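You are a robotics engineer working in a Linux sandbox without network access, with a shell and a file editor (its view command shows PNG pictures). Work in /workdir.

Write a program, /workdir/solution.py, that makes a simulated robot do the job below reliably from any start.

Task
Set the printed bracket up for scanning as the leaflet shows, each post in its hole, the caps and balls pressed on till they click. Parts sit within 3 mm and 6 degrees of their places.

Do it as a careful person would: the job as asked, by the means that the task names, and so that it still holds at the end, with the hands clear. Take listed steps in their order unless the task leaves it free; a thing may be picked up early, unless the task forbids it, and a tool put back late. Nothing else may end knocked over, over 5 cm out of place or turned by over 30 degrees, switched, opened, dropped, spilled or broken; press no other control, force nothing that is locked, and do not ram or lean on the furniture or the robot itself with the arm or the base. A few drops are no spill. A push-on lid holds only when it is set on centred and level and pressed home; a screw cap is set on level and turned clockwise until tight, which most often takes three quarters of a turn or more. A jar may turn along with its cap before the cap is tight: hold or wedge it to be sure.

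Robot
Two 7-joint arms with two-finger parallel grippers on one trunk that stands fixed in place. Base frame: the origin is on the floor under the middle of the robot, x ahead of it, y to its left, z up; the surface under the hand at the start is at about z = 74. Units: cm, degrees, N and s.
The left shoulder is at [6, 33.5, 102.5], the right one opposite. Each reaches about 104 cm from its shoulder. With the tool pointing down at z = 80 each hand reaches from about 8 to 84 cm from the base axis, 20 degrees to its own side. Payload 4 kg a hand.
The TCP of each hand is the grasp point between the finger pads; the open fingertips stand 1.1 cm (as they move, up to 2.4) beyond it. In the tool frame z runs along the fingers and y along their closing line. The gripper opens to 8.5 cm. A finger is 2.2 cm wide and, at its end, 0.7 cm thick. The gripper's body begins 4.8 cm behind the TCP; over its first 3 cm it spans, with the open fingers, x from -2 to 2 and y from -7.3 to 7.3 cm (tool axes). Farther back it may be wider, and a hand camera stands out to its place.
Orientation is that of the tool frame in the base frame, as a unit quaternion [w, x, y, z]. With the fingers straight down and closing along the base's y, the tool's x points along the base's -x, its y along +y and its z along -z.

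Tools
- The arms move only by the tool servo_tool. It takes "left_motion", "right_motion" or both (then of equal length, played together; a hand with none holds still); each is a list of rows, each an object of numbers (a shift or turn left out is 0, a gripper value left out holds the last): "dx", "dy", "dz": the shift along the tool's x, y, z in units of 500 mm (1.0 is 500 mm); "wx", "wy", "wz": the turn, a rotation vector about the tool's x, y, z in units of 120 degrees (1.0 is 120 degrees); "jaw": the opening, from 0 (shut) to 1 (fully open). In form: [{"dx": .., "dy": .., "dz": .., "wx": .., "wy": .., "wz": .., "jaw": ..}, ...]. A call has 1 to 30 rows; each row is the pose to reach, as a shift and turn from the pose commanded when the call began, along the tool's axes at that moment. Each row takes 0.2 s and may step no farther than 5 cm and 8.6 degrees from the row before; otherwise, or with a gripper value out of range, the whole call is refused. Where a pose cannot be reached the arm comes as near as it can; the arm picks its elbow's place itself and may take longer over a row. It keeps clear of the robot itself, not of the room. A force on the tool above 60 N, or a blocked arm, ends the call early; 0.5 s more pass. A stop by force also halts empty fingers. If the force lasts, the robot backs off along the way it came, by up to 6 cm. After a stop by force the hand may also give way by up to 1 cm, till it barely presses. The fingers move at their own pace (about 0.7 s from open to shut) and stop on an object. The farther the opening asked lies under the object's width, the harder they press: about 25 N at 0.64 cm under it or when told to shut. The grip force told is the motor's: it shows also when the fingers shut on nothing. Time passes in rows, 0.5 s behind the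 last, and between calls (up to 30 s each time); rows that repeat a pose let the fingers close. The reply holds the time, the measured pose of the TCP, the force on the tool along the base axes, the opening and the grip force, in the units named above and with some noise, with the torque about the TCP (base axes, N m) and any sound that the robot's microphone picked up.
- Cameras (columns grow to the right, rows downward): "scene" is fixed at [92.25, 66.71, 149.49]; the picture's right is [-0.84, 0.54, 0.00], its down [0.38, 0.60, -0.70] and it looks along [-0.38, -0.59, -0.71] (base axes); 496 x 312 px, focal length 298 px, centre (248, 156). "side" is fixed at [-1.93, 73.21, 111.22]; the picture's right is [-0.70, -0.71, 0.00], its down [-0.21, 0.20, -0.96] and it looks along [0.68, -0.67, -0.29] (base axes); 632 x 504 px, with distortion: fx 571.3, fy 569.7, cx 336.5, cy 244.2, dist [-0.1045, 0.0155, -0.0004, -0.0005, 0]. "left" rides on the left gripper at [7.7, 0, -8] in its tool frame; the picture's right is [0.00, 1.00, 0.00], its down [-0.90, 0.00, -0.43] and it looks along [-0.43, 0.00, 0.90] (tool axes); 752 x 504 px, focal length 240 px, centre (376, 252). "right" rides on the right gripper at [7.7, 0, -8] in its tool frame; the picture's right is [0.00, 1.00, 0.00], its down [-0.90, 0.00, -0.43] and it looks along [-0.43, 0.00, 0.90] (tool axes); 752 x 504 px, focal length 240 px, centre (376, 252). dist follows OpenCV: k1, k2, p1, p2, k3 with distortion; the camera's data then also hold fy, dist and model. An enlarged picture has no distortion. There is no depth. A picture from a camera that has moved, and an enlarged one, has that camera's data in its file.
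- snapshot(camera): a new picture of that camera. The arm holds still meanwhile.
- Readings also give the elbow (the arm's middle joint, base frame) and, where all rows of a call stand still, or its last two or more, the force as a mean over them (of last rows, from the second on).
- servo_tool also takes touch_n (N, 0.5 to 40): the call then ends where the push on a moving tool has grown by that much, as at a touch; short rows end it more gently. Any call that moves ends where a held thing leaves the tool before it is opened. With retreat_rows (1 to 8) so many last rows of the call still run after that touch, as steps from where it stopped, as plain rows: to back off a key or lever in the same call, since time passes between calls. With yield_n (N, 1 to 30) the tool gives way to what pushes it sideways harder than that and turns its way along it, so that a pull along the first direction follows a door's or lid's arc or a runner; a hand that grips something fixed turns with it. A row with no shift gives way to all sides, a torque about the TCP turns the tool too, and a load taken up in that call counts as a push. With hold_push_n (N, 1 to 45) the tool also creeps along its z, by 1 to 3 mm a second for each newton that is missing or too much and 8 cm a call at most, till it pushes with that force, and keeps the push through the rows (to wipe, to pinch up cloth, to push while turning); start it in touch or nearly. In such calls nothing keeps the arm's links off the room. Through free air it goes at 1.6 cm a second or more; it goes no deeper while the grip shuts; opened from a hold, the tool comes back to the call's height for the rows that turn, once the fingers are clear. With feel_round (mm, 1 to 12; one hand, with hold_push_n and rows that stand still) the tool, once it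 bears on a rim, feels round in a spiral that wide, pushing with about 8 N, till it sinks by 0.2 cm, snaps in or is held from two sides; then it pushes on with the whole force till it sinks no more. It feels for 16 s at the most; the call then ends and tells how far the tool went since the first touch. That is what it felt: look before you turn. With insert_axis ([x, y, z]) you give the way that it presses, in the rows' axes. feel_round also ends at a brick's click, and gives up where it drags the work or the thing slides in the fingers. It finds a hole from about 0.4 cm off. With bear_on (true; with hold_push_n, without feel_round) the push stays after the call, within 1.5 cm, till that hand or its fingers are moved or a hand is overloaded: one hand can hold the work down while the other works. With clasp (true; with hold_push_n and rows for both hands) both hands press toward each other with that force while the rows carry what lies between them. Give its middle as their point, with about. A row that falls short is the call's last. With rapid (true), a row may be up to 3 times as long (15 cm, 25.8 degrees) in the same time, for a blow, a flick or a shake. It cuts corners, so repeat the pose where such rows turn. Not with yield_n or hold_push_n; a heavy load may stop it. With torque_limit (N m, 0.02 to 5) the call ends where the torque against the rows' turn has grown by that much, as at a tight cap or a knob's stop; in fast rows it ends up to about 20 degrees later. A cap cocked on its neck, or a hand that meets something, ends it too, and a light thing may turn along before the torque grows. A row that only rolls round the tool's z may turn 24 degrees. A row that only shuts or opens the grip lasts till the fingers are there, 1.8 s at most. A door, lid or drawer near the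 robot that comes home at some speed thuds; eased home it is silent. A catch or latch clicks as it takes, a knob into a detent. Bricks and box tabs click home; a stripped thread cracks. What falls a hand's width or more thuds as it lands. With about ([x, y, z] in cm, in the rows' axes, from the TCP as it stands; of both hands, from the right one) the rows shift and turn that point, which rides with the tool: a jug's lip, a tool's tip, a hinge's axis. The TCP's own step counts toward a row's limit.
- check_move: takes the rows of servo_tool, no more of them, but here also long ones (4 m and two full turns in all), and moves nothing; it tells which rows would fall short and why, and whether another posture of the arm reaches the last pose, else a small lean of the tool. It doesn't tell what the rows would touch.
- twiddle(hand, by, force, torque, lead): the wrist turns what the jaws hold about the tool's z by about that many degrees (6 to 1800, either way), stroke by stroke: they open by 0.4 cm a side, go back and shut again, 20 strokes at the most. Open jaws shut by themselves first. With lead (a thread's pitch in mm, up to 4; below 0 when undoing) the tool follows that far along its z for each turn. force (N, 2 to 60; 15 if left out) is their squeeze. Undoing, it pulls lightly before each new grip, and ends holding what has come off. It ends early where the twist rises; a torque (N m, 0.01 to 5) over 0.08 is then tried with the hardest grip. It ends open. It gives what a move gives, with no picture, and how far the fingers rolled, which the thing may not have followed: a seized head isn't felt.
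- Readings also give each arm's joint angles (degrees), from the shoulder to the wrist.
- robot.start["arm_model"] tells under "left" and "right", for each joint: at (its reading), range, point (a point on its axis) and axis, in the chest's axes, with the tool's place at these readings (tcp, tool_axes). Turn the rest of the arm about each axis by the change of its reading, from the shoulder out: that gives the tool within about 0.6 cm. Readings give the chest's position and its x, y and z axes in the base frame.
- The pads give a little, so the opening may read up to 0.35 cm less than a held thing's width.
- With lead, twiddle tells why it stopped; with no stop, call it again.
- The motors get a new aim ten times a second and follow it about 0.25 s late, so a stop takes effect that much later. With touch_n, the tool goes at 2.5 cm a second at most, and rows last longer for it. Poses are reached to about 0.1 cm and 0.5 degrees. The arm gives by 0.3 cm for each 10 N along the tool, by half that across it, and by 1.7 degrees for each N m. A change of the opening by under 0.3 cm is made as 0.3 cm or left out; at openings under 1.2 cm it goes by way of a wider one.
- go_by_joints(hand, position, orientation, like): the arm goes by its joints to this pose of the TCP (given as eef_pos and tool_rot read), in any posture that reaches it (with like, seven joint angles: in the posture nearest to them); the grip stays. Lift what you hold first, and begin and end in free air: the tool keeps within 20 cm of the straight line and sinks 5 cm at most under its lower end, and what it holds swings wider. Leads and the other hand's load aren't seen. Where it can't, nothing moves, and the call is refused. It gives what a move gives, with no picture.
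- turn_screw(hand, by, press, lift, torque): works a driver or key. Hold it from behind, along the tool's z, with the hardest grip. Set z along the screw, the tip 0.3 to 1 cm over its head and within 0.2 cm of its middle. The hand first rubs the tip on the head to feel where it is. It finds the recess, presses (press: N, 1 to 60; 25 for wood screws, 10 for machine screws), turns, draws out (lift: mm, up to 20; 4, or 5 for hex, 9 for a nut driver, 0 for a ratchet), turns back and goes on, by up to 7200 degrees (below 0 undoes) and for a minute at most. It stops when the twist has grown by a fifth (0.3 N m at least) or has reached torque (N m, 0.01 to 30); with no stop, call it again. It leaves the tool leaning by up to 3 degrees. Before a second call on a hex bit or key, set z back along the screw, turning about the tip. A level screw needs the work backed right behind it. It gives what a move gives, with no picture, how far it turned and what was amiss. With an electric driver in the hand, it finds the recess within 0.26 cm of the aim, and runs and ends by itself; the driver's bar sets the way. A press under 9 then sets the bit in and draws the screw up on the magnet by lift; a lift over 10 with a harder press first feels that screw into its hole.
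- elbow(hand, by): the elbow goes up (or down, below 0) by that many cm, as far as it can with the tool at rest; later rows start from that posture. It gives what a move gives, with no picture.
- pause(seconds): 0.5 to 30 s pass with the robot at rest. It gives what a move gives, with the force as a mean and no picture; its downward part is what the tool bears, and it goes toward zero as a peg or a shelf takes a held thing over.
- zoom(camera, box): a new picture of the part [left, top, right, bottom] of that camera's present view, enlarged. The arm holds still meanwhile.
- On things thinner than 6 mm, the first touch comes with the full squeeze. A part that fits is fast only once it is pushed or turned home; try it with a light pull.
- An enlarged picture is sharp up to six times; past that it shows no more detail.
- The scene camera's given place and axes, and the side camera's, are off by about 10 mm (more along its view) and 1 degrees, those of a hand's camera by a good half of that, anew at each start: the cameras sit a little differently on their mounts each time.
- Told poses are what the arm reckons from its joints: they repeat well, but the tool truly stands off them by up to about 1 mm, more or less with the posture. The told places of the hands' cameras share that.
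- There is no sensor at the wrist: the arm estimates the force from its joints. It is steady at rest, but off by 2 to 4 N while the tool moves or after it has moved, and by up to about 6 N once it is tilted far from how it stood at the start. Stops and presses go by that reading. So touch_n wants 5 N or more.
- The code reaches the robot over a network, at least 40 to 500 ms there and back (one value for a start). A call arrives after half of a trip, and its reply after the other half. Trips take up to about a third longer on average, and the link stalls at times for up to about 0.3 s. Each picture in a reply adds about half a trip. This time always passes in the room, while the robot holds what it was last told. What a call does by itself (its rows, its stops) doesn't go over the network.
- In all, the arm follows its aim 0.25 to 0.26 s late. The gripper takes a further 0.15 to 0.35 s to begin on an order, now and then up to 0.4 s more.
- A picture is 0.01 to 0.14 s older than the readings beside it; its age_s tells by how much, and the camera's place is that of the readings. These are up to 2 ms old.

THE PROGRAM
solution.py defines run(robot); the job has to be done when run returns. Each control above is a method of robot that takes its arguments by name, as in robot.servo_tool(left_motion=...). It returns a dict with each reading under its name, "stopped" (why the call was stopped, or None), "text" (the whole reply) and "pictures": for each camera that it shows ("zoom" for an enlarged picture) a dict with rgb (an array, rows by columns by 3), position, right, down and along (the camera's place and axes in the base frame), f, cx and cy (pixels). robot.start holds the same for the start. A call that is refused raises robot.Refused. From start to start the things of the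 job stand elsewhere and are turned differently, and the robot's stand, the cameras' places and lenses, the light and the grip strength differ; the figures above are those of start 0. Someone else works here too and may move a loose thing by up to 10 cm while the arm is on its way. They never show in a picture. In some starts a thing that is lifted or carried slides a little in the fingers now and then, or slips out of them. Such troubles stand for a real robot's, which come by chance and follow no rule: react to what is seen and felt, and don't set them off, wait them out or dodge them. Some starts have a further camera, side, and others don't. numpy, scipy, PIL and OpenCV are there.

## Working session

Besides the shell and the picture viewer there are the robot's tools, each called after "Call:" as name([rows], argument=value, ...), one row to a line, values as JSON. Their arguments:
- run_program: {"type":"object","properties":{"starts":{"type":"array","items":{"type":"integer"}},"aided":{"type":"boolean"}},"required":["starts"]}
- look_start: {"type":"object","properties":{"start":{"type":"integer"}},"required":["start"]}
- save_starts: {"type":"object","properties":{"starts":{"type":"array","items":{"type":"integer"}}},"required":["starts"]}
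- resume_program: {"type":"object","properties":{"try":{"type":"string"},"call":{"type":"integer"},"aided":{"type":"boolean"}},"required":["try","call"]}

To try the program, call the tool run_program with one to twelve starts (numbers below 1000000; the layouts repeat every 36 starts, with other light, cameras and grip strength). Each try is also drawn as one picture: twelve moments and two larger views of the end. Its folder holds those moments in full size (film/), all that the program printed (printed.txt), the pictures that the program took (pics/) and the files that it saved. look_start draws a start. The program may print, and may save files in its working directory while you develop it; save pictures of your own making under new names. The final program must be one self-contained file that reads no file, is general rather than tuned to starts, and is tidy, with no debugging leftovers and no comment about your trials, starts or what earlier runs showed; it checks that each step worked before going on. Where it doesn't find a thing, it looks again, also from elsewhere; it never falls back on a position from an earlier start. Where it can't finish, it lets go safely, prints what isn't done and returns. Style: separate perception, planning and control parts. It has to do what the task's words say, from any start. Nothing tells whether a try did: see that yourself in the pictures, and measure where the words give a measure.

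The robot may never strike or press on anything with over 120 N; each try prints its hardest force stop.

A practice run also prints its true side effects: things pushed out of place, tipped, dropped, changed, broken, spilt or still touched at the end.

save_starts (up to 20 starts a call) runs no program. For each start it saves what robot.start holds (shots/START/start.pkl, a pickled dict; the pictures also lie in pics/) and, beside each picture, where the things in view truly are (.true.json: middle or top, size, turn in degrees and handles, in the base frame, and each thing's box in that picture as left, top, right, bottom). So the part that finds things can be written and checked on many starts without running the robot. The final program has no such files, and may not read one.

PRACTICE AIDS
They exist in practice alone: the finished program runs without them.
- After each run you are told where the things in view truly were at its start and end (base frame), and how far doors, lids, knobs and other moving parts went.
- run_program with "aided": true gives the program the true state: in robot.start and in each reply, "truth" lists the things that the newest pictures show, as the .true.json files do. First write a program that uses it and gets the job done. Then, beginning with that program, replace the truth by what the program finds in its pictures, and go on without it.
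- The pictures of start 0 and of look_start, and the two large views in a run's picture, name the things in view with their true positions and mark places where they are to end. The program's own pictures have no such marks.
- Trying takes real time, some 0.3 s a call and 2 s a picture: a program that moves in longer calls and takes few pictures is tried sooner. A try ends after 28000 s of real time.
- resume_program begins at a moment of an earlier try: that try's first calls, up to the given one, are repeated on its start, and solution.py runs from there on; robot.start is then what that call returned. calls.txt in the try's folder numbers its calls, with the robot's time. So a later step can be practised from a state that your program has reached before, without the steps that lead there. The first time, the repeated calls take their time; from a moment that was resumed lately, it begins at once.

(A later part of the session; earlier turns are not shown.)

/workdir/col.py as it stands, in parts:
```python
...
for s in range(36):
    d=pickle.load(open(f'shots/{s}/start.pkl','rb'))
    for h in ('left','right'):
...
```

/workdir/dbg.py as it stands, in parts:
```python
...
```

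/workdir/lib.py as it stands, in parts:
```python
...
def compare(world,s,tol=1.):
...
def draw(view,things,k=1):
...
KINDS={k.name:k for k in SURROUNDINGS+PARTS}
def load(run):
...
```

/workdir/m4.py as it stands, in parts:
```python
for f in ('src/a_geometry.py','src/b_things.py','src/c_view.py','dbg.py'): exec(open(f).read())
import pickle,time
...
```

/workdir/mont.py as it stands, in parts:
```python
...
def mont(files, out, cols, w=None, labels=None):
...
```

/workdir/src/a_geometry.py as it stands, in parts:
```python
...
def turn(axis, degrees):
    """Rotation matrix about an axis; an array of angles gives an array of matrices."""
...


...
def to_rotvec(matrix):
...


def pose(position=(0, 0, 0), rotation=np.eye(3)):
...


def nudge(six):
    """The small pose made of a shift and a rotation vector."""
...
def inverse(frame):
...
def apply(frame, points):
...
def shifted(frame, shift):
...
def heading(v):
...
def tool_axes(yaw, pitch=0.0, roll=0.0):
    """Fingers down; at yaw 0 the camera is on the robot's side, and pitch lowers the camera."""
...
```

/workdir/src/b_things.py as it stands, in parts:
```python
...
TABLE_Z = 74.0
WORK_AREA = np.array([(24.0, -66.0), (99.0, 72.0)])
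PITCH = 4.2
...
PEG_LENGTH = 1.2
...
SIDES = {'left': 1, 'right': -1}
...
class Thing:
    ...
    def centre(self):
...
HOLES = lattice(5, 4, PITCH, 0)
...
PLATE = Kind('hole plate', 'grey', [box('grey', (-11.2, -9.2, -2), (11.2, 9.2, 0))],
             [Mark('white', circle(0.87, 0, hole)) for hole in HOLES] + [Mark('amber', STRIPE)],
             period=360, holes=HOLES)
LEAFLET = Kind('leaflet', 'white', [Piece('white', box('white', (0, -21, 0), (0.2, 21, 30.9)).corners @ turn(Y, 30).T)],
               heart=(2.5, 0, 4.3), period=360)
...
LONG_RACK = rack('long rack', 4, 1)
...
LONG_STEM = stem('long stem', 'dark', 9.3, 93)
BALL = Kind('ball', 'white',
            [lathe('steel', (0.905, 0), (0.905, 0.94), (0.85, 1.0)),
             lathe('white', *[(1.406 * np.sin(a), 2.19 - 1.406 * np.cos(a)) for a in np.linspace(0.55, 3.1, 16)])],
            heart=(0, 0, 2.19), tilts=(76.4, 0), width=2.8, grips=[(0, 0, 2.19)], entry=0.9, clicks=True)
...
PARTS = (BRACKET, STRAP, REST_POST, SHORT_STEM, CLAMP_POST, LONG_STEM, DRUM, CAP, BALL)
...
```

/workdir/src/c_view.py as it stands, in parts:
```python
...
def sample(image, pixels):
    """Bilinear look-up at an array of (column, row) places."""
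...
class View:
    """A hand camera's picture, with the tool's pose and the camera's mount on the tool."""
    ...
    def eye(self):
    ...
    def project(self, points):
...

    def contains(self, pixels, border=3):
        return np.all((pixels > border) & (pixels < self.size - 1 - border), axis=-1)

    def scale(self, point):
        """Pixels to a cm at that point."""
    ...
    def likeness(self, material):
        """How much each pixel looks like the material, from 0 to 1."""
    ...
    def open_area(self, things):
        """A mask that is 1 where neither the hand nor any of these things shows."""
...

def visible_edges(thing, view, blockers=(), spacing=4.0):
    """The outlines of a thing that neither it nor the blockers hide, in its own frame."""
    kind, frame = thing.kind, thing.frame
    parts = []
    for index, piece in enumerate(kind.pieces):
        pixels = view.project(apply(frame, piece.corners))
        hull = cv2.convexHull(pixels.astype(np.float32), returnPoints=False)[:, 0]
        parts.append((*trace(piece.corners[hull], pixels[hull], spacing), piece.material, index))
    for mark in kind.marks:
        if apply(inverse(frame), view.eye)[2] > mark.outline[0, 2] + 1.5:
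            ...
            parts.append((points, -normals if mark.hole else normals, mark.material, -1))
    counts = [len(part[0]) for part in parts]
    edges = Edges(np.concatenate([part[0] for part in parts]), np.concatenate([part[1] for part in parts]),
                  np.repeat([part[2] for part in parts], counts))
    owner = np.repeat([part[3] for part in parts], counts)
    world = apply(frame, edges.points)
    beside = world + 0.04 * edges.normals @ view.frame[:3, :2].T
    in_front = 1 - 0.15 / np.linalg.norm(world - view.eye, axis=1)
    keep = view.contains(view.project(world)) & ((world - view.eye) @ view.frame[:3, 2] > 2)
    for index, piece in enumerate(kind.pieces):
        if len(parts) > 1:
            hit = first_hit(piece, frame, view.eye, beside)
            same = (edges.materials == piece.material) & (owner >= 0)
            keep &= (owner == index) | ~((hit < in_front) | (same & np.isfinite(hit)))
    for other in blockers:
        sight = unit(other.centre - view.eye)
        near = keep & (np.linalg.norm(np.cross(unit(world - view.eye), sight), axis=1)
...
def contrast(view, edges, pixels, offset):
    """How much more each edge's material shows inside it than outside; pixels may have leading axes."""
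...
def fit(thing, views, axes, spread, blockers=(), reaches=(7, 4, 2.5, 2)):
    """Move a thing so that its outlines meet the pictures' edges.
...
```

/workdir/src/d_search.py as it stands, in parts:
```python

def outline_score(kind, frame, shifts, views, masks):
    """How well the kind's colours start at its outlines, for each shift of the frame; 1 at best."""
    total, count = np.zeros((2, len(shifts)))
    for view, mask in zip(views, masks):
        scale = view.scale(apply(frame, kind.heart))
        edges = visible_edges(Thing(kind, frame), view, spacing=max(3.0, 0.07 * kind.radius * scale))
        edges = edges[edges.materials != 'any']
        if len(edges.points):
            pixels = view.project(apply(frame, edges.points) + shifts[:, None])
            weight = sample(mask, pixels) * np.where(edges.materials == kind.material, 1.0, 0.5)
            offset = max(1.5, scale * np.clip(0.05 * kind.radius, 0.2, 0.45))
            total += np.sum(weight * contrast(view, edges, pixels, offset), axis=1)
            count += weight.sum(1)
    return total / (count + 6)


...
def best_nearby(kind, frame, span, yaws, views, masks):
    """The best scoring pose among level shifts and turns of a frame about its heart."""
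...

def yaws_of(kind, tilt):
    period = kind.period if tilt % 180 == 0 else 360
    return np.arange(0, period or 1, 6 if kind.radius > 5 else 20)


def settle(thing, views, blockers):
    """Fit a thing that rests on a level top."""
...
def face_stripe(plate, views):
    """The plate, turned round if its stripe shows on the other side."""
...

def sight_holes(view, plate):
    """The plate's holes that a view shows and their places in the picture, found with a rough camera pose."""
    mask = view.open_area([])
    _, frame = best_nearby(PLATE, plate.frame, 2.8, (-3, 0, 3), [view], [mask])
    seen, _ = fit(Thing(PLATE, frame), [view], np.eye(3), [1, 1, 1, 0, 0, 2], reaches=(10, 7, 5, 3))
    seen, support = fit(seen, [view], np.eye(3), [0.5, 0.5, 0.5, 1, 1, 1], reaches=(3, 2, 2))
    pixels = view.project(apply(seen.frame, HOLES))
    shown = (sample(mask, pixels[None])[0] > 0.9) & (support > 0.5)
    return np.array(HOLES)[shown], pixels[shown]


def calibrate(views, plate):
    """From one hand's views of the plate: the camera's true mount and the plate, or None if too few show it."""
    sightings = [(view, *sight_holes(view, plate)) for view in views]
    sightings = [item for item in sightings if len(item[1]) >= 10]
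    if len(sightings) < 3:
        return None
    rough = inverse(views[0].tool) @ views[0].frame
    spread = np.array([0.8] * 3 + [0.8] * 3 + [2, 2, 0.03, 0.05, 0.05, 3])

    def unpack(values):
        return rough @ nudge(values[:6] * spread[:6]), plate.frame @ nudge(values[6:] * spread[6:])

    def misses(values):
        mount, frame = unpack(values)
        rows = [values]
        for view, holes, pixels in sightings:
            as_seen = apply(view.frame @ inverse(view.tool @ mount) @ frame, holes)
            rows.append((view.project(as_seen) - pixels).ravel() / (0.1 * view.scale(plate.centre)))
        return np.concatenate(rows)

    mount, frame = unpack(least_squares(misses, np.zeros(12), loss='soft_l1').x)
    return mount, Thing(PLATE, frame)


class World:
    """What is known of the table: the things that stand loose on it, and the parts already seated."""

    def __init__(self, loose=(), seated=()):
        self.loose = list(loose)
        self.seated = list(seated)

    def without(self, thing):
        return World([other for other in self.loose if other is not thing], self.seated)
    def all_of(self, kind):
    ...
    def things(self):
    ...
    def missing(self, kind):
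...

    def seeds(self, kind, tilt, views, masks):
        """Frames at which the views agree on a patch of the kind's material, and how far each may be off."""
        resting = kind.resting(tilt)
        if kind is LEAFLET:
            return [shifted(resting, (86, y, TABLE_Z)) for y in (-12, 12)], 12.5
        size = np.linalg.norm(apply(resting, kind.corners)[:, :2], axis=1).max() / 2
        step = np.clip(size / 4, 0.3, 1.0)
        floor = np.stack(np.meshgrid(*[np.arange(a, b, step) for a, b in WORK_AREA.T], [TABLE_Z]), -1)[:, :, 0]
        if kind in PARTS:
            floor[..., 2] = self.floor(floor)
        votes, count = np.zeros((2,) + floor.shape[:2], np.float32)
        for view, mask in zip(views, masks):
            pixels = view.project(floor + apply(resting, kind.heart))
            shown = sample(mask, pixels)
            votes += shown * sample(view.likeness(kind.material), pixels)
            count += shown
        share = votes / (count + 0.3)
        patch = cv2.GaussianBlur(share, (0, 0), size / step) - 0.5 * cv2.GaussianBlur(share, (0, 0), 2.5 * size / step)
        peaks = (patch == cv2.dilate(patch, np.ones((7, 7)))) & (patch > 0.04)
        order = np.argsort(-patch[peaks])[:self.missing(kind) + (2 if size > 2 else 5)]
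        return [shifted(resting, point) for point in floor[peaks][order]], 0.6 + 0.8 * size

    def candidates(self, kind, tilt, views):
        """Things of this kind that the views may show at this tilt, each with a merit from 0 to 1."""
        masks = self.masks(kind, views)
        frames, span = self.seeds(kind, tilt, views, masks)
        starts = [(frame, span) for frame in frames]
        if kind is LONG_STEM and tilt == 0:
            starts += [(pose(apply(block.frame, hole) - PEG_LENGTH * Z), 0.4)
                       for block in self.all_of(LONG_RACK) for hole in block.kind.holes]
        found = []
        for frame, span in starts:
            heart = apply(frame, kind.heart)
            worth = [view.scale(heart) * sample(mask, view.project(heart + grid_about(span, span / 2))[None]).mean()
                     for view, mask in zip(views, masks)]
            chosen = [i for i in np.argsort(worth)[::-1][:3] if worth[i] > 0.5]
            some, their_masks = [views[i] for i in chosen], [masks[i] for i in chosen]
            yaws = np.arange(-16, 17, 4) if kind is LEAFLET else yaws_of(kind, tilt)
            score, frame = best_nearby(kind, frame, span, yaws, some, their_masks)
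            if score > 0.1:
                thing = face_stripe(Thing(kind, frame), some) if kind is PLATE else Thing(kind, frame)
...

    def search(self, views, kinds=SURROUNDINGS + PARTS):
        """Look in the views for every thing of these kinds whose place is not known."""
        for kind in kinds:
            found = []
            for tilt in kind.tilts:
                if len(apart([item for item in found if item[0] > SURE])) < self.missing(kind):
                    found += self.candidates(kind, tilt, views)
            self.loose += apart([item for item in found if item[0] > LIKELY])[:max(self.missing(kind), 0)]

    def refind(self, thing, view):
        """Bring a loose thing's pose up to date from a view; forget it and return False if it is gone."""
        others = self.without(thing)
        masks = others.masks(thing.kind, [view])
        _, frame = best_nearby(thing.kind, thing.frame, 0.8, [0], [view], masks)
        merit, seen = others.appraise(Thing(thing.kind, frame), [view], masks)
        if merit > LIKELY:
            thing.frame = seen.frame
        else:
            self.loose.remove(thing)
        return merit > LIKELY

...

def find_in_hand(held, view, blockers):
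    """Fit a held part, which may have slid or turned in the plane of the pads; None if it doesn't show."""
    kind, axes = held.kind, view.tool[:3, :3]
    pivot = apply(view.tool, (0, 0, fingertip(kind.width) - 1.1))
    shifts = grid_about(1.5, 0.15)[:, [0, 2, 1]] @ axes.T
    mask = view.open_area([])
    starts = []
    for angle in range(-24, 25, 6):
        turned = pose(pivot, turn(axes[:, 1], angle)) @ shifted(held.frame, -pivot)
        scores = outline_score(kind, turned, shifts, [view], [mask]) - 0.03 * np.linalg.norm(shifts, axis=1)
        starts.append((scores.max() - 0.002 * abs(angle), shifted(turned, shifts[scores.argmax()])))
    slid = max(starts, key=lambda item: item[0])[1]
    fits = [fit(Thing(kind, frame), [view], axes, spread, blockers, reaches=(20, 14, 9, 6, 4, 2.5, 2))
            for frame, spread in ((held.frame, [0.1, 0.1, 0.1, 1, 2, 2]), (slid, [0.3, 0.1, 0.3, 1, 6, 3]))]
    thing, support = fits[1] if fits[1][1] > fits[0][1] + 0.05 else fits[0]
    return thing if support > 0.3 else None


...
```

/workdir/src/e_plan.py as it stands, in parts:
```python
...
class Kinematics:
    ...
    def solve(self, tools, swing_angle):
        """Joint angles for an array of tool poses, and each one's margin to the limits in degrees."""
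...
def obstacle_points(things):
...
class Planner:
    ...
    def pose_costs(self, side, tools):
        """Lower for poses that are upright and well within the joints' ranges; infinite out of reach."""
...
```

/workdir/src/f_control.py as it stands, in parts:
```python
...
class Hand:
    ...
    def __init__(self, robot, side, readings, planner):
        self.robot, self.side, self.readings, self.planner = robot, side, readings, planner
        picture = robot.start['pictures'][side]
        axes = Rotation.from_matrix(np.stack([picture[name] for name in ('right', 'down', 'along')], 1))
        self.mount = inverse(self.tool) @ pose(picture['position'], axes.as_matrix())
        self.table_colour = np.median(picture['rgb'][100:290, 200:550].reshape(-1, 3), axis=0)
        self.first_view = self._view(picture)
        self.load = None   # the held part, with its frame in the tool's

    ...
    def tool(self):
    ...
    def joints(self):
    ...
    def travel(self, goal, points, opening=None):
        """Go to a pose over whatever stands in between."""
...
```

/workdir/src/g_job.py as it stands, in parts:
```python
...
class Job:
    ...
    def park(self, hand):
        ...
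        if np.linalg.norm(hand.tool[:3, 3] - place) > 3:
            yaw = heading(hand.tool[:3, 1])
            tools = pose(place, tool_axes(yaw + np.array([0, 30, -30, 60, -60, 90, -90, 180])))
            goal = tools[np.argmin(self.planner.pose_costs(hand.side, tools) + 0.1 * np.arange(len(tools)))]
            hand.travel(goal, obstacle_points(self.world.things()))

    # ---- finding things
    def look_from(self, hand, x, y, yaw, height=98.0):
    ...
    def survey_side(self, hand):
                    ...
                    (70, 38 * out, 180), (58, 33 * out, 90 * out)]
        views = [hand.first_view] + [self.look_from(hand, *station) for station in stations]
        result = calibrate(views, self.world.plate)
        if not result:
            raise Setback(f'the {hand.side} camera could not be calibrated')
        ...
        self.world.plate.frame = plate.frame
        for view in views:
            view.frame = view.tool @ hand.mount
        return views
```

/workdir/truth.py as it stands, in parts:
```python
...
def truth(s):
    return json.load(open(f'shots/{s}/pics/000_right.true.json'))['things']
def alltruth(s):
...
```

View /workdir/v/a.png

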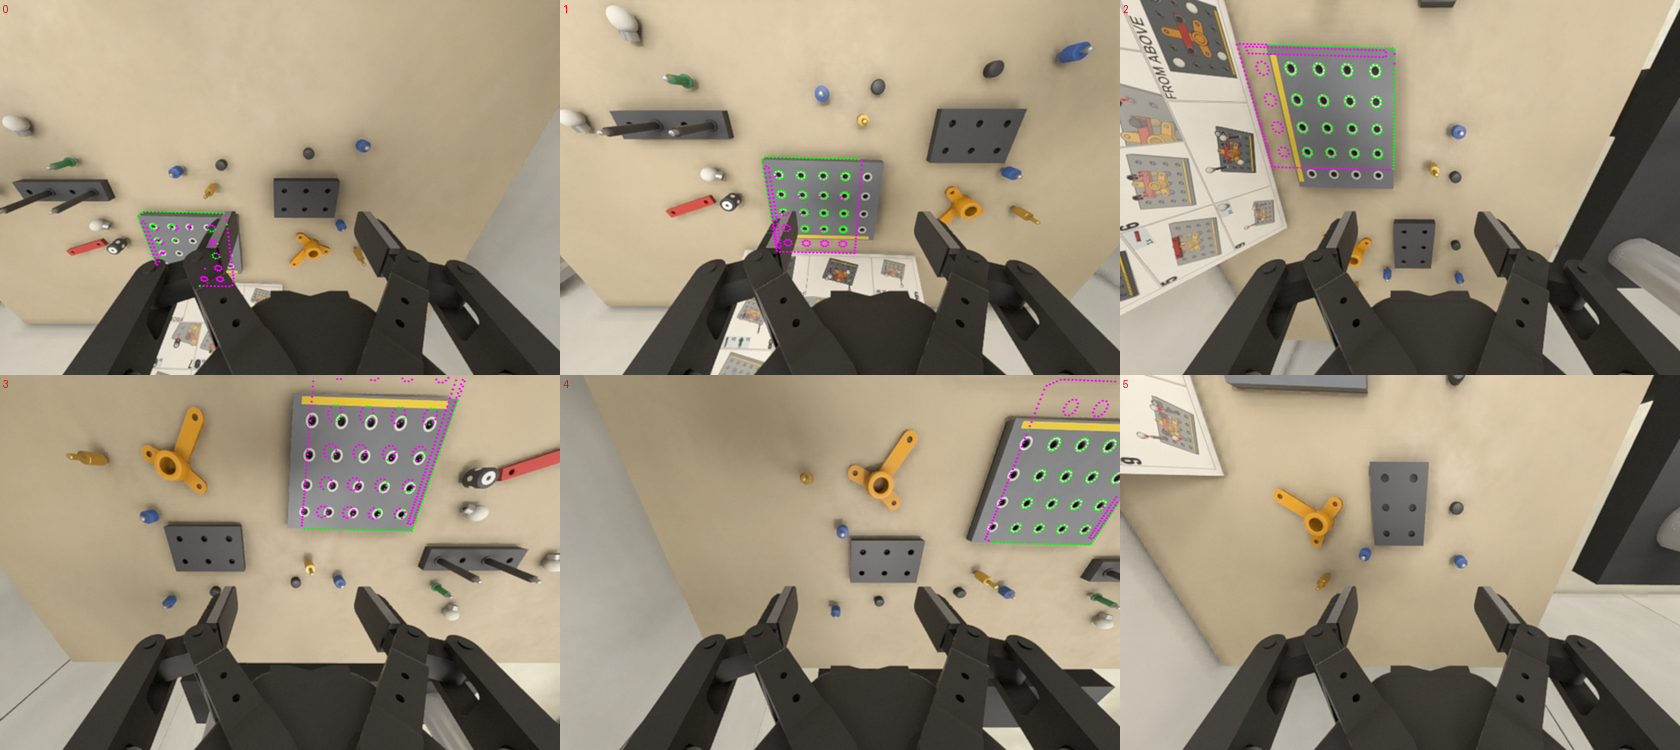

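```bash
cd /workdir; python - <<'E'
s=open('src/d_search.py').read()
a=s.index('def sight_holes');b=s.index('class World')
s=s[:a]+s[b:]
a=s.index('def find_in_hand')
s=s[:a]+'''def sight_holes(view, plate):
    """The plate's holes that a view shows and their places in the picture, found with a rough camera pose."""
    mask = view.open_area([])
    _, frame = best_nearby(PLATE, plate.frame, 4.2, (-3, 0, 3), [view], [mask])
    seen, _ = fit(Thing(PLATE, frame), [view], np.eye(3), [1, 1, 1, 0, 0, 2], reaches=(10, 7, 5, 3))
    seen, support = fit(seen, [view], np.eye(3), [0.5, 0.5, 0.5, 1, 1, 1], reaches=(3, 2, 2))
    pixels = view.project(apply(seen.frame, HOLES))
    shown = (sample(mask, pixels[None])[0] > 0.9) & (support > 0.7)
    return np.array(HOLES)[shown], pixels[shown]


def remount(views, mount):
    for view in views:
        view.frame = view.tool @ mount


def calibrate(views, told):
    """From one hand's views, two of them over the plate: the camera's true mount and the plate, or None."""
    guesses = []
    for depth in (0, -1.6, 1.6):
        mount = told @ pose(depth * Z)
        remount(views, mount)
        guesses += [(*found, mount) for view in views[:2] for found in World().candidates(PLATE, 0, [view])]
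    if not guesses:
        return None
    _, plate, rough = max(guesses, key=lambda guess: guess[0])
    remount(views, rough)
    sightings = [(view, *sight_holes(view, plate)) for view in views]
    sightings = [sighting for sighting in sightings if len(sighting[1]) >= 10]
    spread = np.array([1.0] * 3 + [0.8] * 3 + [2, 2, 0.03, 0.05, 0.05, 3])

    def unpack(values):
        return rough @ nudge(values[:6] * spread[:6]), plate.frame @ nudge(values[6:] * spread[6:])

    def misses(values):
        mount, frame = unpack(values)
        rows = [values]
        for view, holes, pixels in sightings:
            as_seen = apply(view.frame @ inverse(view.tool @ mount) @ frame, holes)
            rows.append((view.project(as_seen) - pixels).ravel() / (0.1 * view.scale(plate.centre)))
        return np.concatenate(rows)

    solution = least_squares(misses, np.zeros(12), loss='soft_l1')
    if len(sightings) < 3 or np.std(solution.fun[12:]) > 1:
        return None
    mount, frame = unpack(solution.x)
    remount(views, mount)
    return mount, Thing(PLATE, frame)


'''+s[a:]
open('src/d_search.py','w').write(s)
s=open('src/g_job.py').read()
s=s.replace('''        views = [hand.first_view] + [self.look_from(hand, *station) for station in stations]
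        result = calibrate(views, self.world.plate)
''','''        views = [self.look_from(hand, *station) for station in stations] + [hand.first_view]
        result = calibrate(views, hand.mount)
''').replace('''        for view in views:
            view.frame = view.tool @ hand.mount
''','')
s=s.replace('''            yaw = heading(hand.tool[:3, 1])
            tools = pose(place, tool_axes(yaw + np.array([0, 30, -30, 60, -60, 90, -90, 180])))
            goal = tools[np.argmin(self.planner.pose_costs(hand.side, tools) + 0.1 * np.arange(len(tools)))]
            hand.travel(goal, obstacle_points(self.world.things()))
''','''            tools = pose(place, tool_axes(np.arange(0, 360, 15)))
            wrist = self.planner.arms[hand.side].solve(tools, 0)[0][:, 6]
            goal = tools[np.argmin(np.abs(wrist - np.clip(hand.joints[6], -110, 110)))]
            hand.travel(goal, obstacle_points(self.world.things()))
''')
open('src/g_job.py','w').write(s)
E
cat > /tmp/t.py <<'E'
exec(open('lib.py').read())
for r,s in (('008_start4',4),('008_start8',8)):
    d,vs=load(r);allv=[]
    for side in SIDES:
        v=[x for x in vs if x.side==side];v=v[1:]+v[:1]
        if len(v)<3: continue
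        t0=time.time();m,p=calibrate(v,inverse(v[-1].tool)@v[-1].frame);allv+=v
        print(side,round(time.time()-t0,1),m[:3,3],to_rotvec(m[:3,:3]),p.frame[:3,3],heading(p.frame[:3,0]),[len(sight_holes(x,p)[0]) for x in v])
    w=World([p])
    old=World.candidates
    def c(self,kind,tilt,views):
        t0=time.time();f=old(self,kind,tilt,views);print('  ',kind.name,tilt,round(time.time()-t0,1),[(round(float(m),2),*t.centre[:2].round().astype(int).tolist()) for m,t in sorted(f,key=lambda x:-x[0])]);return f
    World.candidates=c;w.search(allv);World.candidates=old
    print(compare(w,s))
mont([draw(v,w.loose) for v in allv[:5]+allv[6:10]],'v/a.png',3,600)
E
python /tmp/t.py
```

```text
left 9.8 [ 7.8  -1.14 -9.57] [-19.94 -20.3   88.29] [72.81  3.21 76.  ] 88.50504666647997 [18, 20, 20, 19, 0, 6]
   leaflet 0 0.2 [(0.76, 90, 4), (0.65, 90, -4)]
   wide rack 0 0.6 [(0.87, 59, 30), (0.36, 60, -20), (0.34, 20, -3)]
   long rack 0 0.4 [(0.84, 57, -22), (0.35, 22, -4), (0.0, 73, 5)]
   bracket 0 0.9 [(0.95, 74, 33), (0.29, 83, 5)]
   strap 0 0.2 [(0.81, 74, -26)]
   rest post 0 0.1 [(0.75, 53, 4), (0.73, 66, 39), (0.71, 47, 40)]
   short stem 0 0.1 [(0.67, 51, -17)]
   clamp post 0 0.2 [(0.89, 75, 44), (0.63, 56, 10), (0.14, 81, 4), (0.14, 80, 11), (0.11, 81, -4)]
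   long stem 0 0.1 [(0.59, 57, -24), (0.5, 57, -15), (0.35, 57, -15), (0.22, 27, 40), (0.21, 93, -59)]
   long stem 93 1.0 [(0.44, 24, -30), (0.36, 24, -2), (0.21, 73, -19), (0.12, 71, 12)]
   target drum 0 0.1 [(0.27, 23, -9), (0.23, 25, -31), (0.12, 24, 14)]
   target drum 90 0.4 [(0.38, 72, -16), (0.37, 23, -10), (0.33, 24, -31), (0.21, 24, -3), (0.18, 24, 3), (0.16, 24, 14)]
   cap 0 0.1 [(0.82, 49, 30), (0.78, 52, 13), (0.31, 23, -33), (0.22, 98, -67), (0.2, 23, -4), (0.19, 23, -29), (0.18, 23, 4)]
   ball 76.4 0.5 [(0.54, 44, -23), (0.5, 56, -40), (0.46, 66, -19), (0.37, 25, -36), (0.24, 25, -48), (0.23, 25, -59), (0.23, 24, 63), (0.15, 24, 54)]
   ball 0 0.2 [(0.37, 56, -39), (0.34, 26, -35), (0.34, 43, -23), (0.3, 66, -18), (0.22, 26, -46), (0.18, 96, 73), (0.16, 25, 54), (0.13, 100, -62)]
(['MISS reference ball [56.8, -38.7, 75.3] 1.8'], [np.float64(0.0859923061496791), np.float64(0.045049746992496295), np.float64(0.0924993857212646), np.float64(0.002890815215487914), np.float64(0.09327949173605925), np.float64(0.03427579228792698), np.float64(0.0389094659427529), np.float64(0.10314436516680525), np.float64(0.13688360651761372), np.float64(0.060425215585172304), np.float64(0.09333887238660438), np.float64(0.5704188812062976), np.float64(0.11881895481769651), np.float64(0.09615763744067495), np.float64(0.19751937659602456)])
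left 10.6 [ 7.7  -0.15 -7.96] [-19.7  -19.63  88.5 ] [70.84 -6.53 75.99] 54.026523632567844 [19, 20, 20, 0, 0, 16]
right 11.2 [ 7.15 -0.04 -6.78] [-20.42 -19.65  88.22] [70.73 -6.71 75.99] 53.56108292381428 [20, 20, 20, 16, 1, 20]
   leaflet 0 0.2 [(0.67, 90, -14), (0.56, 90, 6)]
   wide rack 0 0.7 [(0.92, 59, 18), (0.38, 66, -32), (0.31, 20, -2)]
   long rack 0 0.5 [(0.84, 63, -34), (0.37, 22, -9), (0.17, 22, -22)]
   bracket 0 1.5 [(0.85, 75, 16), (0.17, 82, -8), (0.14, 91, 30)]
   strap 0 0.3 [(0.96, 82, -34)]
   rest post 0 0.2 [(0.75, 42, 18), (0.67, 40, 7), (0.26, 68, 21)]
   rest post 90 0.4 [(0.66, 68, 21), (0.34, 40, 7), (0.31, 41, 18)]
   short stem 0 0.1 [(0.59, 51, -6)]
   short stem 97 0.2 [(0.24, 51, -6)]
   clamp post 0 0.2 [(0.7, 82, 33), (0.7, 87, 28), (0.14, 81, -6)]
   long stem 0 0.2 [(0.44, 64, -27), (0.41, 64, -37), (0.17, 25, 41), (0.12, 27, 40)]
   long stem 93 1.7 [(0.25, 25, -4), (0.2, 23, 38), (0.18, 23, 31), (0.12, 23, -31)]
   target drum 0 0.2 [(0.74, 52, -22), (0.17, 23, 41), (0.1, 23, -17)]
   cap 0 0.2 [(0.76, 79, 27), (0.75, 70, 33), (0.2, 24, -3), (0.16, 24, -6), (0.13, 23, -18)]
   ball 76.4 0.8 [(0.4, 88, 13), (0.19, 97, 67), (0.16, 24, 54), (0.12, 97, 9), (0.12, 24, -62), (0.09, 24, -47), (0.09, 94, 71)]
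   ball 0 0.3 [(0.44, 73, -25), (0.34, 73, -47), (0.33, 51, -49), (0.26, 88, 13), (0.22, 94, 63), (0.18, 96, 8), (0.14, 97, 68), (0.11, 24, -63)]
(['MISS reference ball [73.4, -46.4, 75.3] 21.2'], [np.float64(0.034578932988723686), np.float64(0.04788477339955221), np.float64(0.17093370444804656), np.float64(0.051936248698720607), np.float64(0.20332889694928727), np.float64(0.3454629440829049), np.float64(0.19522578240234162), np.float64(0.11919098959128066), np.float64(0.19525200114447827), np.float64(0.5291238545207012), np.float64(0.07833315812080385), np.float64(0.10007247422101043), np.float64(0.2310452518658211), np.float64(0.2679672070957808), np.float64(0.8076060407149972)])
```

View /workdir/v/a.png

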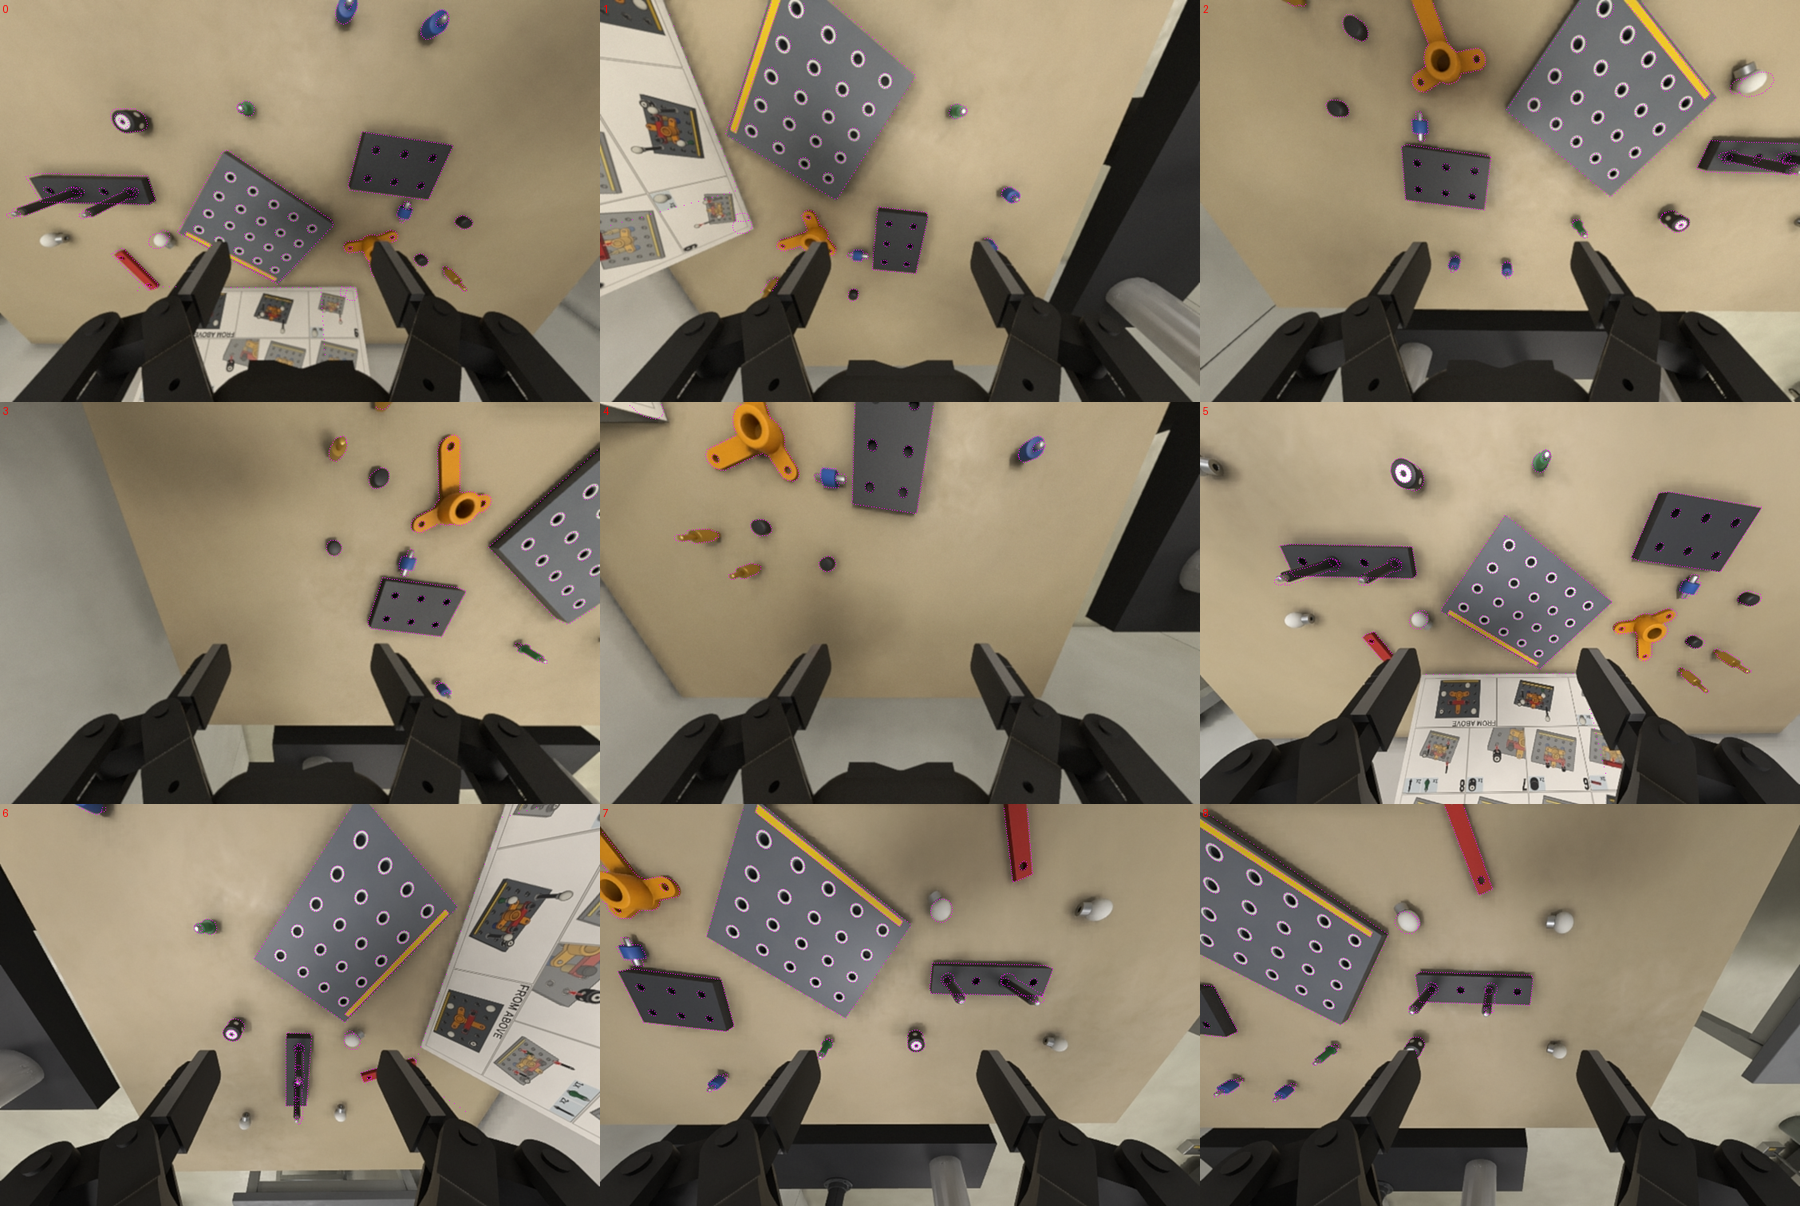

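```bash
cd /workdir; cat > /tmp/t.py <<'E'
exec(open('lib.py').read())
rows=[];crops=[];tab=[]
for s in range(36):
    st=pickle.load(open(f'shots/{s}/start.pkl','rb'));h='right';p=st['pictures'][h]
    v=View(p,np.eye(4),8.5,np.eye(4),np.median(p['rgb'][100:290,200:550].reshape(-1,3),0))
    L,r,b=v.tints;c=b-r
    reg=(slice(20,280),slice(150,650));m=(np.abs(r[reg])<.1)&(np.abs(b[reg])<.15)
    tab.append([np.percentile(c[reg][m],q) for q in (1,50,95)]+[np.log(v.table_colour[0]/v.table_colour[2])])
    for t in json.load(open(f'shots/{s}/pics/000_right.true.json'))['things']:
        if t['name']=='reference ball' and 'box' in t:
            x0,y0,x1,y1=t['box']
            if y1>300 or x0<10: continue
            sl=(slice(y0,y1),slice(x0,x1));k=np.argsort(-(c+.3*L)[sl].ravel());n=len(k)
            rows.append([s,*[a[sl].ravel()[k[int(n*q)]] for q in (.1,.3) for a in (c,L)]])
            if len(crops)<40 and s%2==0:
                cx,cy=(x0+x1)//2,(y0+y1)//2;sl=(slice(cy-24,cy+24),slice(cx-24,cx+24))
                im=np.hstack([v.rgb[sl],np.repeat(np.clip(c[sl]*600+60,0,255)[...,None],3,2),np.repeat(v.likeness('white')[sl][...,None]*255,3,2)])
                crops.append(Image.fromarray(im.astype('u1')).resize((360,120),Image.BICUBIC))
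rows=np.array(rows);print(np.percentile(rows[:,1:],[0,5,25,50,100],axis=0));print(np.percentile(tab,[0,25,50,75,100],axis=0))
mont(crops[:24],'v/a.png',4)
E
python /tmp/t.py
```

```text
[[ 0.17  0.2   0.15 -0.06]
 [ 0.18  0.22  0.17  0.02]
 [ 0.22  0.29  0.2   0.14]
 [ 0.23  0.3   0.21  0.21]
 [ 0.3   0.41  0.29  0.32]]
[[-0.11 -0.06  0.01  0.14]
 [-0.05  0.    0.03  0.25]
 [-0.04  0.01  0.04  0.3 ]
 [-0.03  0.01  0.05  0.33]
 [-0.02  0.03  0.15  0.45]]
```

View /workdir/v/a.png

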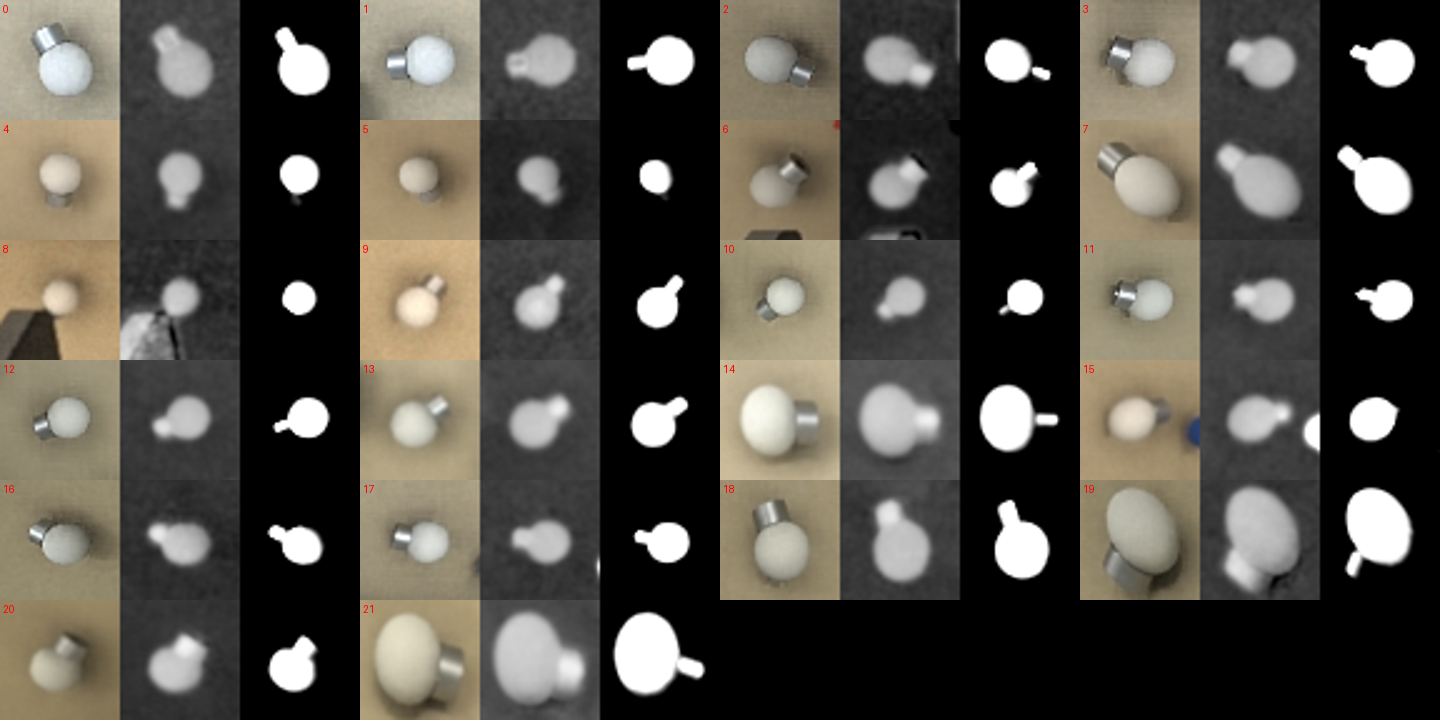

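```bash
cd /workdir; python - <<'E'
s=open('src/c_view.py').read()
s=s.replace('''def visible_edges(thing, view, blockers=(), spacing=4.0):
    """The outlines of a thing that neither it nor the blockers hide, in its own frame."""''','''def visible_edges(thing, view, blockers=(), spacing=4.0, border=3):
    """The outlines of a thing that neither it nor the blockers hide, in its own frame."""''').replace("keep = view.contains(view.project(world)) &","keep = view.contains(view.project(world), border) &").replace("def contains(self, pixels, border=3):","def contains(self, pixels, border):")
open('src/c_view.py','w').write(s)
s=open('src/d_search.py').read()
a=s.index('def outline_score');b=s.index('def yaws_of')
s=s[:a]+'''def outline_contrast(kind, frame, shifts, views, masks):
    """For each shift of the frame, how much the kind's colours start at its outlines, and how many points tell."""
    total, count = np.zeros((2, len(shifts)))
    for view, mask in zip(views, masks):
        scale = view.scale(apply(frame, kind.heart))
        edges = visible_edges(Thing(kind, frame), view, spacing=max(3.0, 0.07 * kind.radius * scale), border=-200)
        edges = edges[edges.materials != 'any']
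        if len(edges.points):
            pixels = view.project(apply(frame, edges.points) + shifts[:, None])
            weight = sample(mask, pixels) * np.where(edges.materials == kind.material, 1.0, 0.5)
            offset = max(1.5, scale * np.clip(0.05 * kind.radius, 0.2, 0.45))
            total += np.sum(weight * contrast(view, edges, pixels, offset), axis=1)
            count += weight.sum(1)
    return total, count + 6


def outline_score(thing, views, masks):
    total, count = outline_contrast(thing.kind, thing.frame, np.zeros((1, 3)), views, masks)
    return max(total[0] / count[0], 0.0)


def grid_about(span, step):
    """Level shifts up to a span, which may differ along x and y."""
    ticks = [np.arange(-n, n + 1) * step for n in np.round(np.ones(2) * span / step)]
    return np.stack(np.meshgrid(*ticks, [0.0]), -1).reshape(-1, 3)


def best_nearby(thing, span, yaws, views, masks):
    """The thing at the level shift and the turn about its heart that the views bear out best."""
    shifts = grid_about(span, np.clip(thing.kind.radius / 16, 0.2, 0.7))
    options = []
    for yaw in yaws:
        turned = pose(thing.centre, turn(Z, yaw)) @ shifted(thing.frame, -thing.centre)
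        total, count = outline_contrast(thing.kind, turned, shifts, views, masks)
        evidence = total - 0.15 * count
        options.append((evidence.max(), shifted(turned, shifts[evidence.argmax()])))
    return Thing(thing.kind, max(options, key=lambda option: option[0])[1])


def share_seen(material, points, views, masks):
    """For a grid of points, the summed likeness to the material and the number of views that show each."""
    votes, count = np.zeros((2,) + points.shape[:2], np.float32)
    for view, mask in zip(views, masks):
        pixels = view.project(points)
        shown = sample(mask, pixels)
        votes += shown * sample(view.likeness(material), pixels)
        count += shown
    return votes, count


def blur(image, width):
    return cv2.GaussianBlur(image, (0, 0), width)


'''+s[b:]
a=s.index('    def seeds(');b=s.index('    def search(')
s=s[:a]+'''    def seeds(self, kind, tilt, views, masks):
        """Frames at which the views agree on a patch of the kind's material, each with how far it may be off."""
        resting = kind.resting(tilt)
        if kind is LEAFLET:
            return [(shifted(resting, (86, 0, TABLE_Z)), np.array([10, 26]))]
        size = np.linalg.norm(apply(resting, kind.corners)[:, :2], axis=1).max() / 2
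        step = np.clip(size / 4, 0.3, 1.0)
        floor = np.stack(np.meshgrid(*[np.arange(a, b, step) for a, b in WORK_AREA.T], [TABLE_Z]), -1)[:, :, 0]
        on_table = True
        if kind in PARTS:
            floor[..., 2] = self.floor(floor)
            votes, count = share_seen('table', floor, views, [view.open_area(self.things()) for view in views])
            on_table = blur(votes, 5 / step) >= 0.65 * blur(count, 5 / step)
        votes, count = share_seen(kind.material, floor + apply(resting, kind.heart), views, masks)
        share = votes / (count + 0.3)
        patch = blur(share, size / step) - 0.5 * blur(share, 2.5 * size / step)
        peaks = (patch == cv2.dilate(patch, np.ones((7, 7)))) & (patch > 0.04) & on_table
        order = np.argsort(-patch[peaks])[:self.missing(kind) + (2 if size > 2 else 5)]
        seeds = [(shifted(resting, point), 0.6 + 0.8 * size) for point in floor[peaks][order]]
        if kind is LONG_STEM and tilt == 0:
            seeds += [(pose(apply(block.frame, hole) - PEG_LENGTH * Z), 0.2)
                      for block in self.all_of(LONG_RACK) for hole in block.kind.holes]
        return seeds

    def candidates(self, kind, tilt, views):
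        """Things of this kind that the views may show at this tilt, each with a merit from 0 to 1."""
        masks = self.masks(kind, views)
        found = []
        for frame, span in self.seeds(kind, tilt, views, masks):
            thing = Thing(kind, frame)
            around = thing.centre + grid_about(span, np.min(span) / 2)
            worth = [min(view.scale(thing.centre), 15) * sample(mask, view.project(around)[None]).mean() ** 2
                     for view, mask in zip(views, masks)]
            chosen = [i for i in np.argsort(worth)[::-1][:8 if kind is LEAFLET else 4] if worth[i] > 0.2]
            some, their_masks = [views[i] for i in chosen], [masks[i] for i in chosen]
            thing = best_nearby(thing, span, yaws_of(kind, tilt), some, their_masks)
            if outline_score(thing, some, their_masks) > 0.1:
                found.append(self.appraise(face_stripe(thing, some) if kind is PLATE else thing, some, their_masks))
        return found

    def appraise(self, thing, views, masks):
        """Fit a thing to the views; its merit joins how well colours and edges bear it out."""
        thing, support = settle(thing, views, self.things())
        return np.sqrt(outline_score(thing, views, masks) * support), thing

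'''+s[b:]
s=s.replace('''def yaws_of(kind, tilt):
''','''def yaws_of(kind, tilt):
    if kind is LEAFLET:
        return np.arange(-15, 16, 3)
''')
s=s.replace('''        _, frame = best_nearby(thing.kind, thing.frame, 0.8, [0], [view], masks)
        merit, seen = others.appraise(Thing(thing.kind, frame), [view], masks)
''','''        yaws = np.arange(0, 360, 15) if thing.kind is BALL and thing.tilt > 20 else [0]
        merit, seen = others.appraise(best_nearby(thing, 0.8, yaws, [view], masks), [view], masks)
''')
s=s.replace('''    _, frame = best_nearby(PLATE, plate.frame, 4.2, (-3, 0, 3), [view], [mask])
    seen, _ = fit(Thing(PLATE, frame), [view],''','''    seen = best_nearby(plate, 4.2, (-3, 0, 3), [view], [mask])
    seen, _ = fit(seen, [view],''')
s=s.replace("scores = outline_score(kind, turned, shifts, [view], [mask]) - 0.03","scores = np.divide(*outline_contrast(kind, turned, shifts, [view], [mask])) - 0.03")
open('src/d_search.py','w').write(s)
E
sed -i 's/WORK_AREA = np.array(\[(24.0, -66.0), (99.0, 72.0)\])/WORK_AREA = np.array([(24.0, -66.0), (100.0, 72.0)])/' src/b_things.py
cat > tsurv.py <<'E'
exec(open('lib.py').read())
def resurvey(r,verbose=True):
    d,vs=load(r);allv=[];s=int(r.split('start')[1])
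    for side in SIDES:
        v=[x for x in vs if x.side==side][:6];v=v[1:]+v[:1]
        if len(v)<3: continue
        m,p=calibrate(v,inverse(v[-1].tool)@v[-1].frame);allv+=v
    w=World([p]);old=World.candidates;t0=time.time()
    def c(self,kind,tilt,views):
        f=old(self,kind,tilt,views)
        if verbose: print('  ',kind.name,tilt,[(round(float(m),2),*t.centre[:2].round().astype(int).tolist()) for m,t in sorted(f,key=lambda x:-x[0]) if m>.25])
        return f
    World.candidates=c;w.search(allv);World.candidates=old
    miss,e=compare(w,s);print(r,round(time.time()-t0),'max err',round(max(e),2),miss,[k.name for k in KINDS.values() if w.missing(k)])
    return w,allv
if __name__=='__main__':
    for r in sys.argv[1:]: w,allv=resurvey(r)
    mont([draw(v,w.loose) for v in allv[:3]+allv[6:9]],'v/a.png',3,500)
E
python tsurv.py 008_start4 008_start8
```

```text
   leaflet 0 [(0.81, 90, 4)]
   wide rack 0 [(0.84, 59, 30), (0.36, 60, -20), (0.34, 20, -3)]
   long rack 0 [(0.84, 57, -22), (0.35, 22, -4)]
   bracket 0 [(0.95, 74, 33), (0.3, 83, 5)]
   strap 0 [(0.81, 74, -26)]
   rest post 0 [(0.73, 66, 39), (0.72, 53, 4), (0.72, 47, 40)]
   short stem 0 [(0.66, 51, -17)]
   clamp post 0 [(0.9, 75, 44), (0.68, 56, 10)]
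   long stem 0 [(0.36, 57, -15)]
   long stem 93 [(0.36, 24, -2), (0.32, 24, -31)]
   target drum 0 []
   target drum 90 [(0.38, 72, -16), (0.37, 23, -10), (0.33, 24, -31)]
   cap 0 [(0.82, 49, 30), (0.78, 52, 13), (0.31, 23, -33)]
   ball 76.4 [(0.53, 44, -23), (0.5, 56, -40), (0.46, 66, -18), (0.35, 24, -37)]
   ball 0 [(0.36, 56, -39), (0.34, 26, -35), (0.31, 43, -23), (0.3, 66, -18)]
008_start4 7 max err 0.57 ['MISS long stem [57.5, -15.1, 79.2] 1.3', 'MISS long stem [57.5, -24.3, 79.2] 9.1', 'MISS reference ball [56.8, -38.7, 75.3] 1.8'] []
   leaflet 0 [(0.74, 90, -6)]
   wide rack 0 [(0.88, 59, 18), (0.35, 66, -32)]
   long rack 0 [(0.83, 63, -34), (0.38, 22, -10)]
   bracket 0 [(0.92, 75, 16)]
   strap 0 [(0.87, 82, -34)]
   rest post 0 [(0.75, 42, 18), (0.67, 40, 7), (0.27, 68, 21)]
   rest post 90 [(0.74, 68, 21), (0.28, 42, 18), (0.28, 40, 7)]
   short stem 0 [(0.56, 51, -6)]
   short stem 97 []
   clamp post 0 [(0.81, 82, 33), (0.76, 87, 28)]
   long stem 0 [(0.46, 64, -27), (0.44, 64, -37), (0.38, 63, -36)]
   long stem 93 [(0.26, 25, -2)]
   target drum 0 []
   target drum 90 []
   cap 0 [(0.75, 79, 27), (0.75, 70, 33), (0.36, 52, -22)]
   ball 76.4 [(0.69, 73, -25), (0.57, 51, -49), (0.49, 73, -47)]
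   ball 0 [(0.42, 73, -25), (0.33, 73, -47), (0.32, 51, -49)]
008_start8 11 max err 0.71 ['MISS target drum [52.1, -22.5, 75.9] -1.0'] ['target drum']
```

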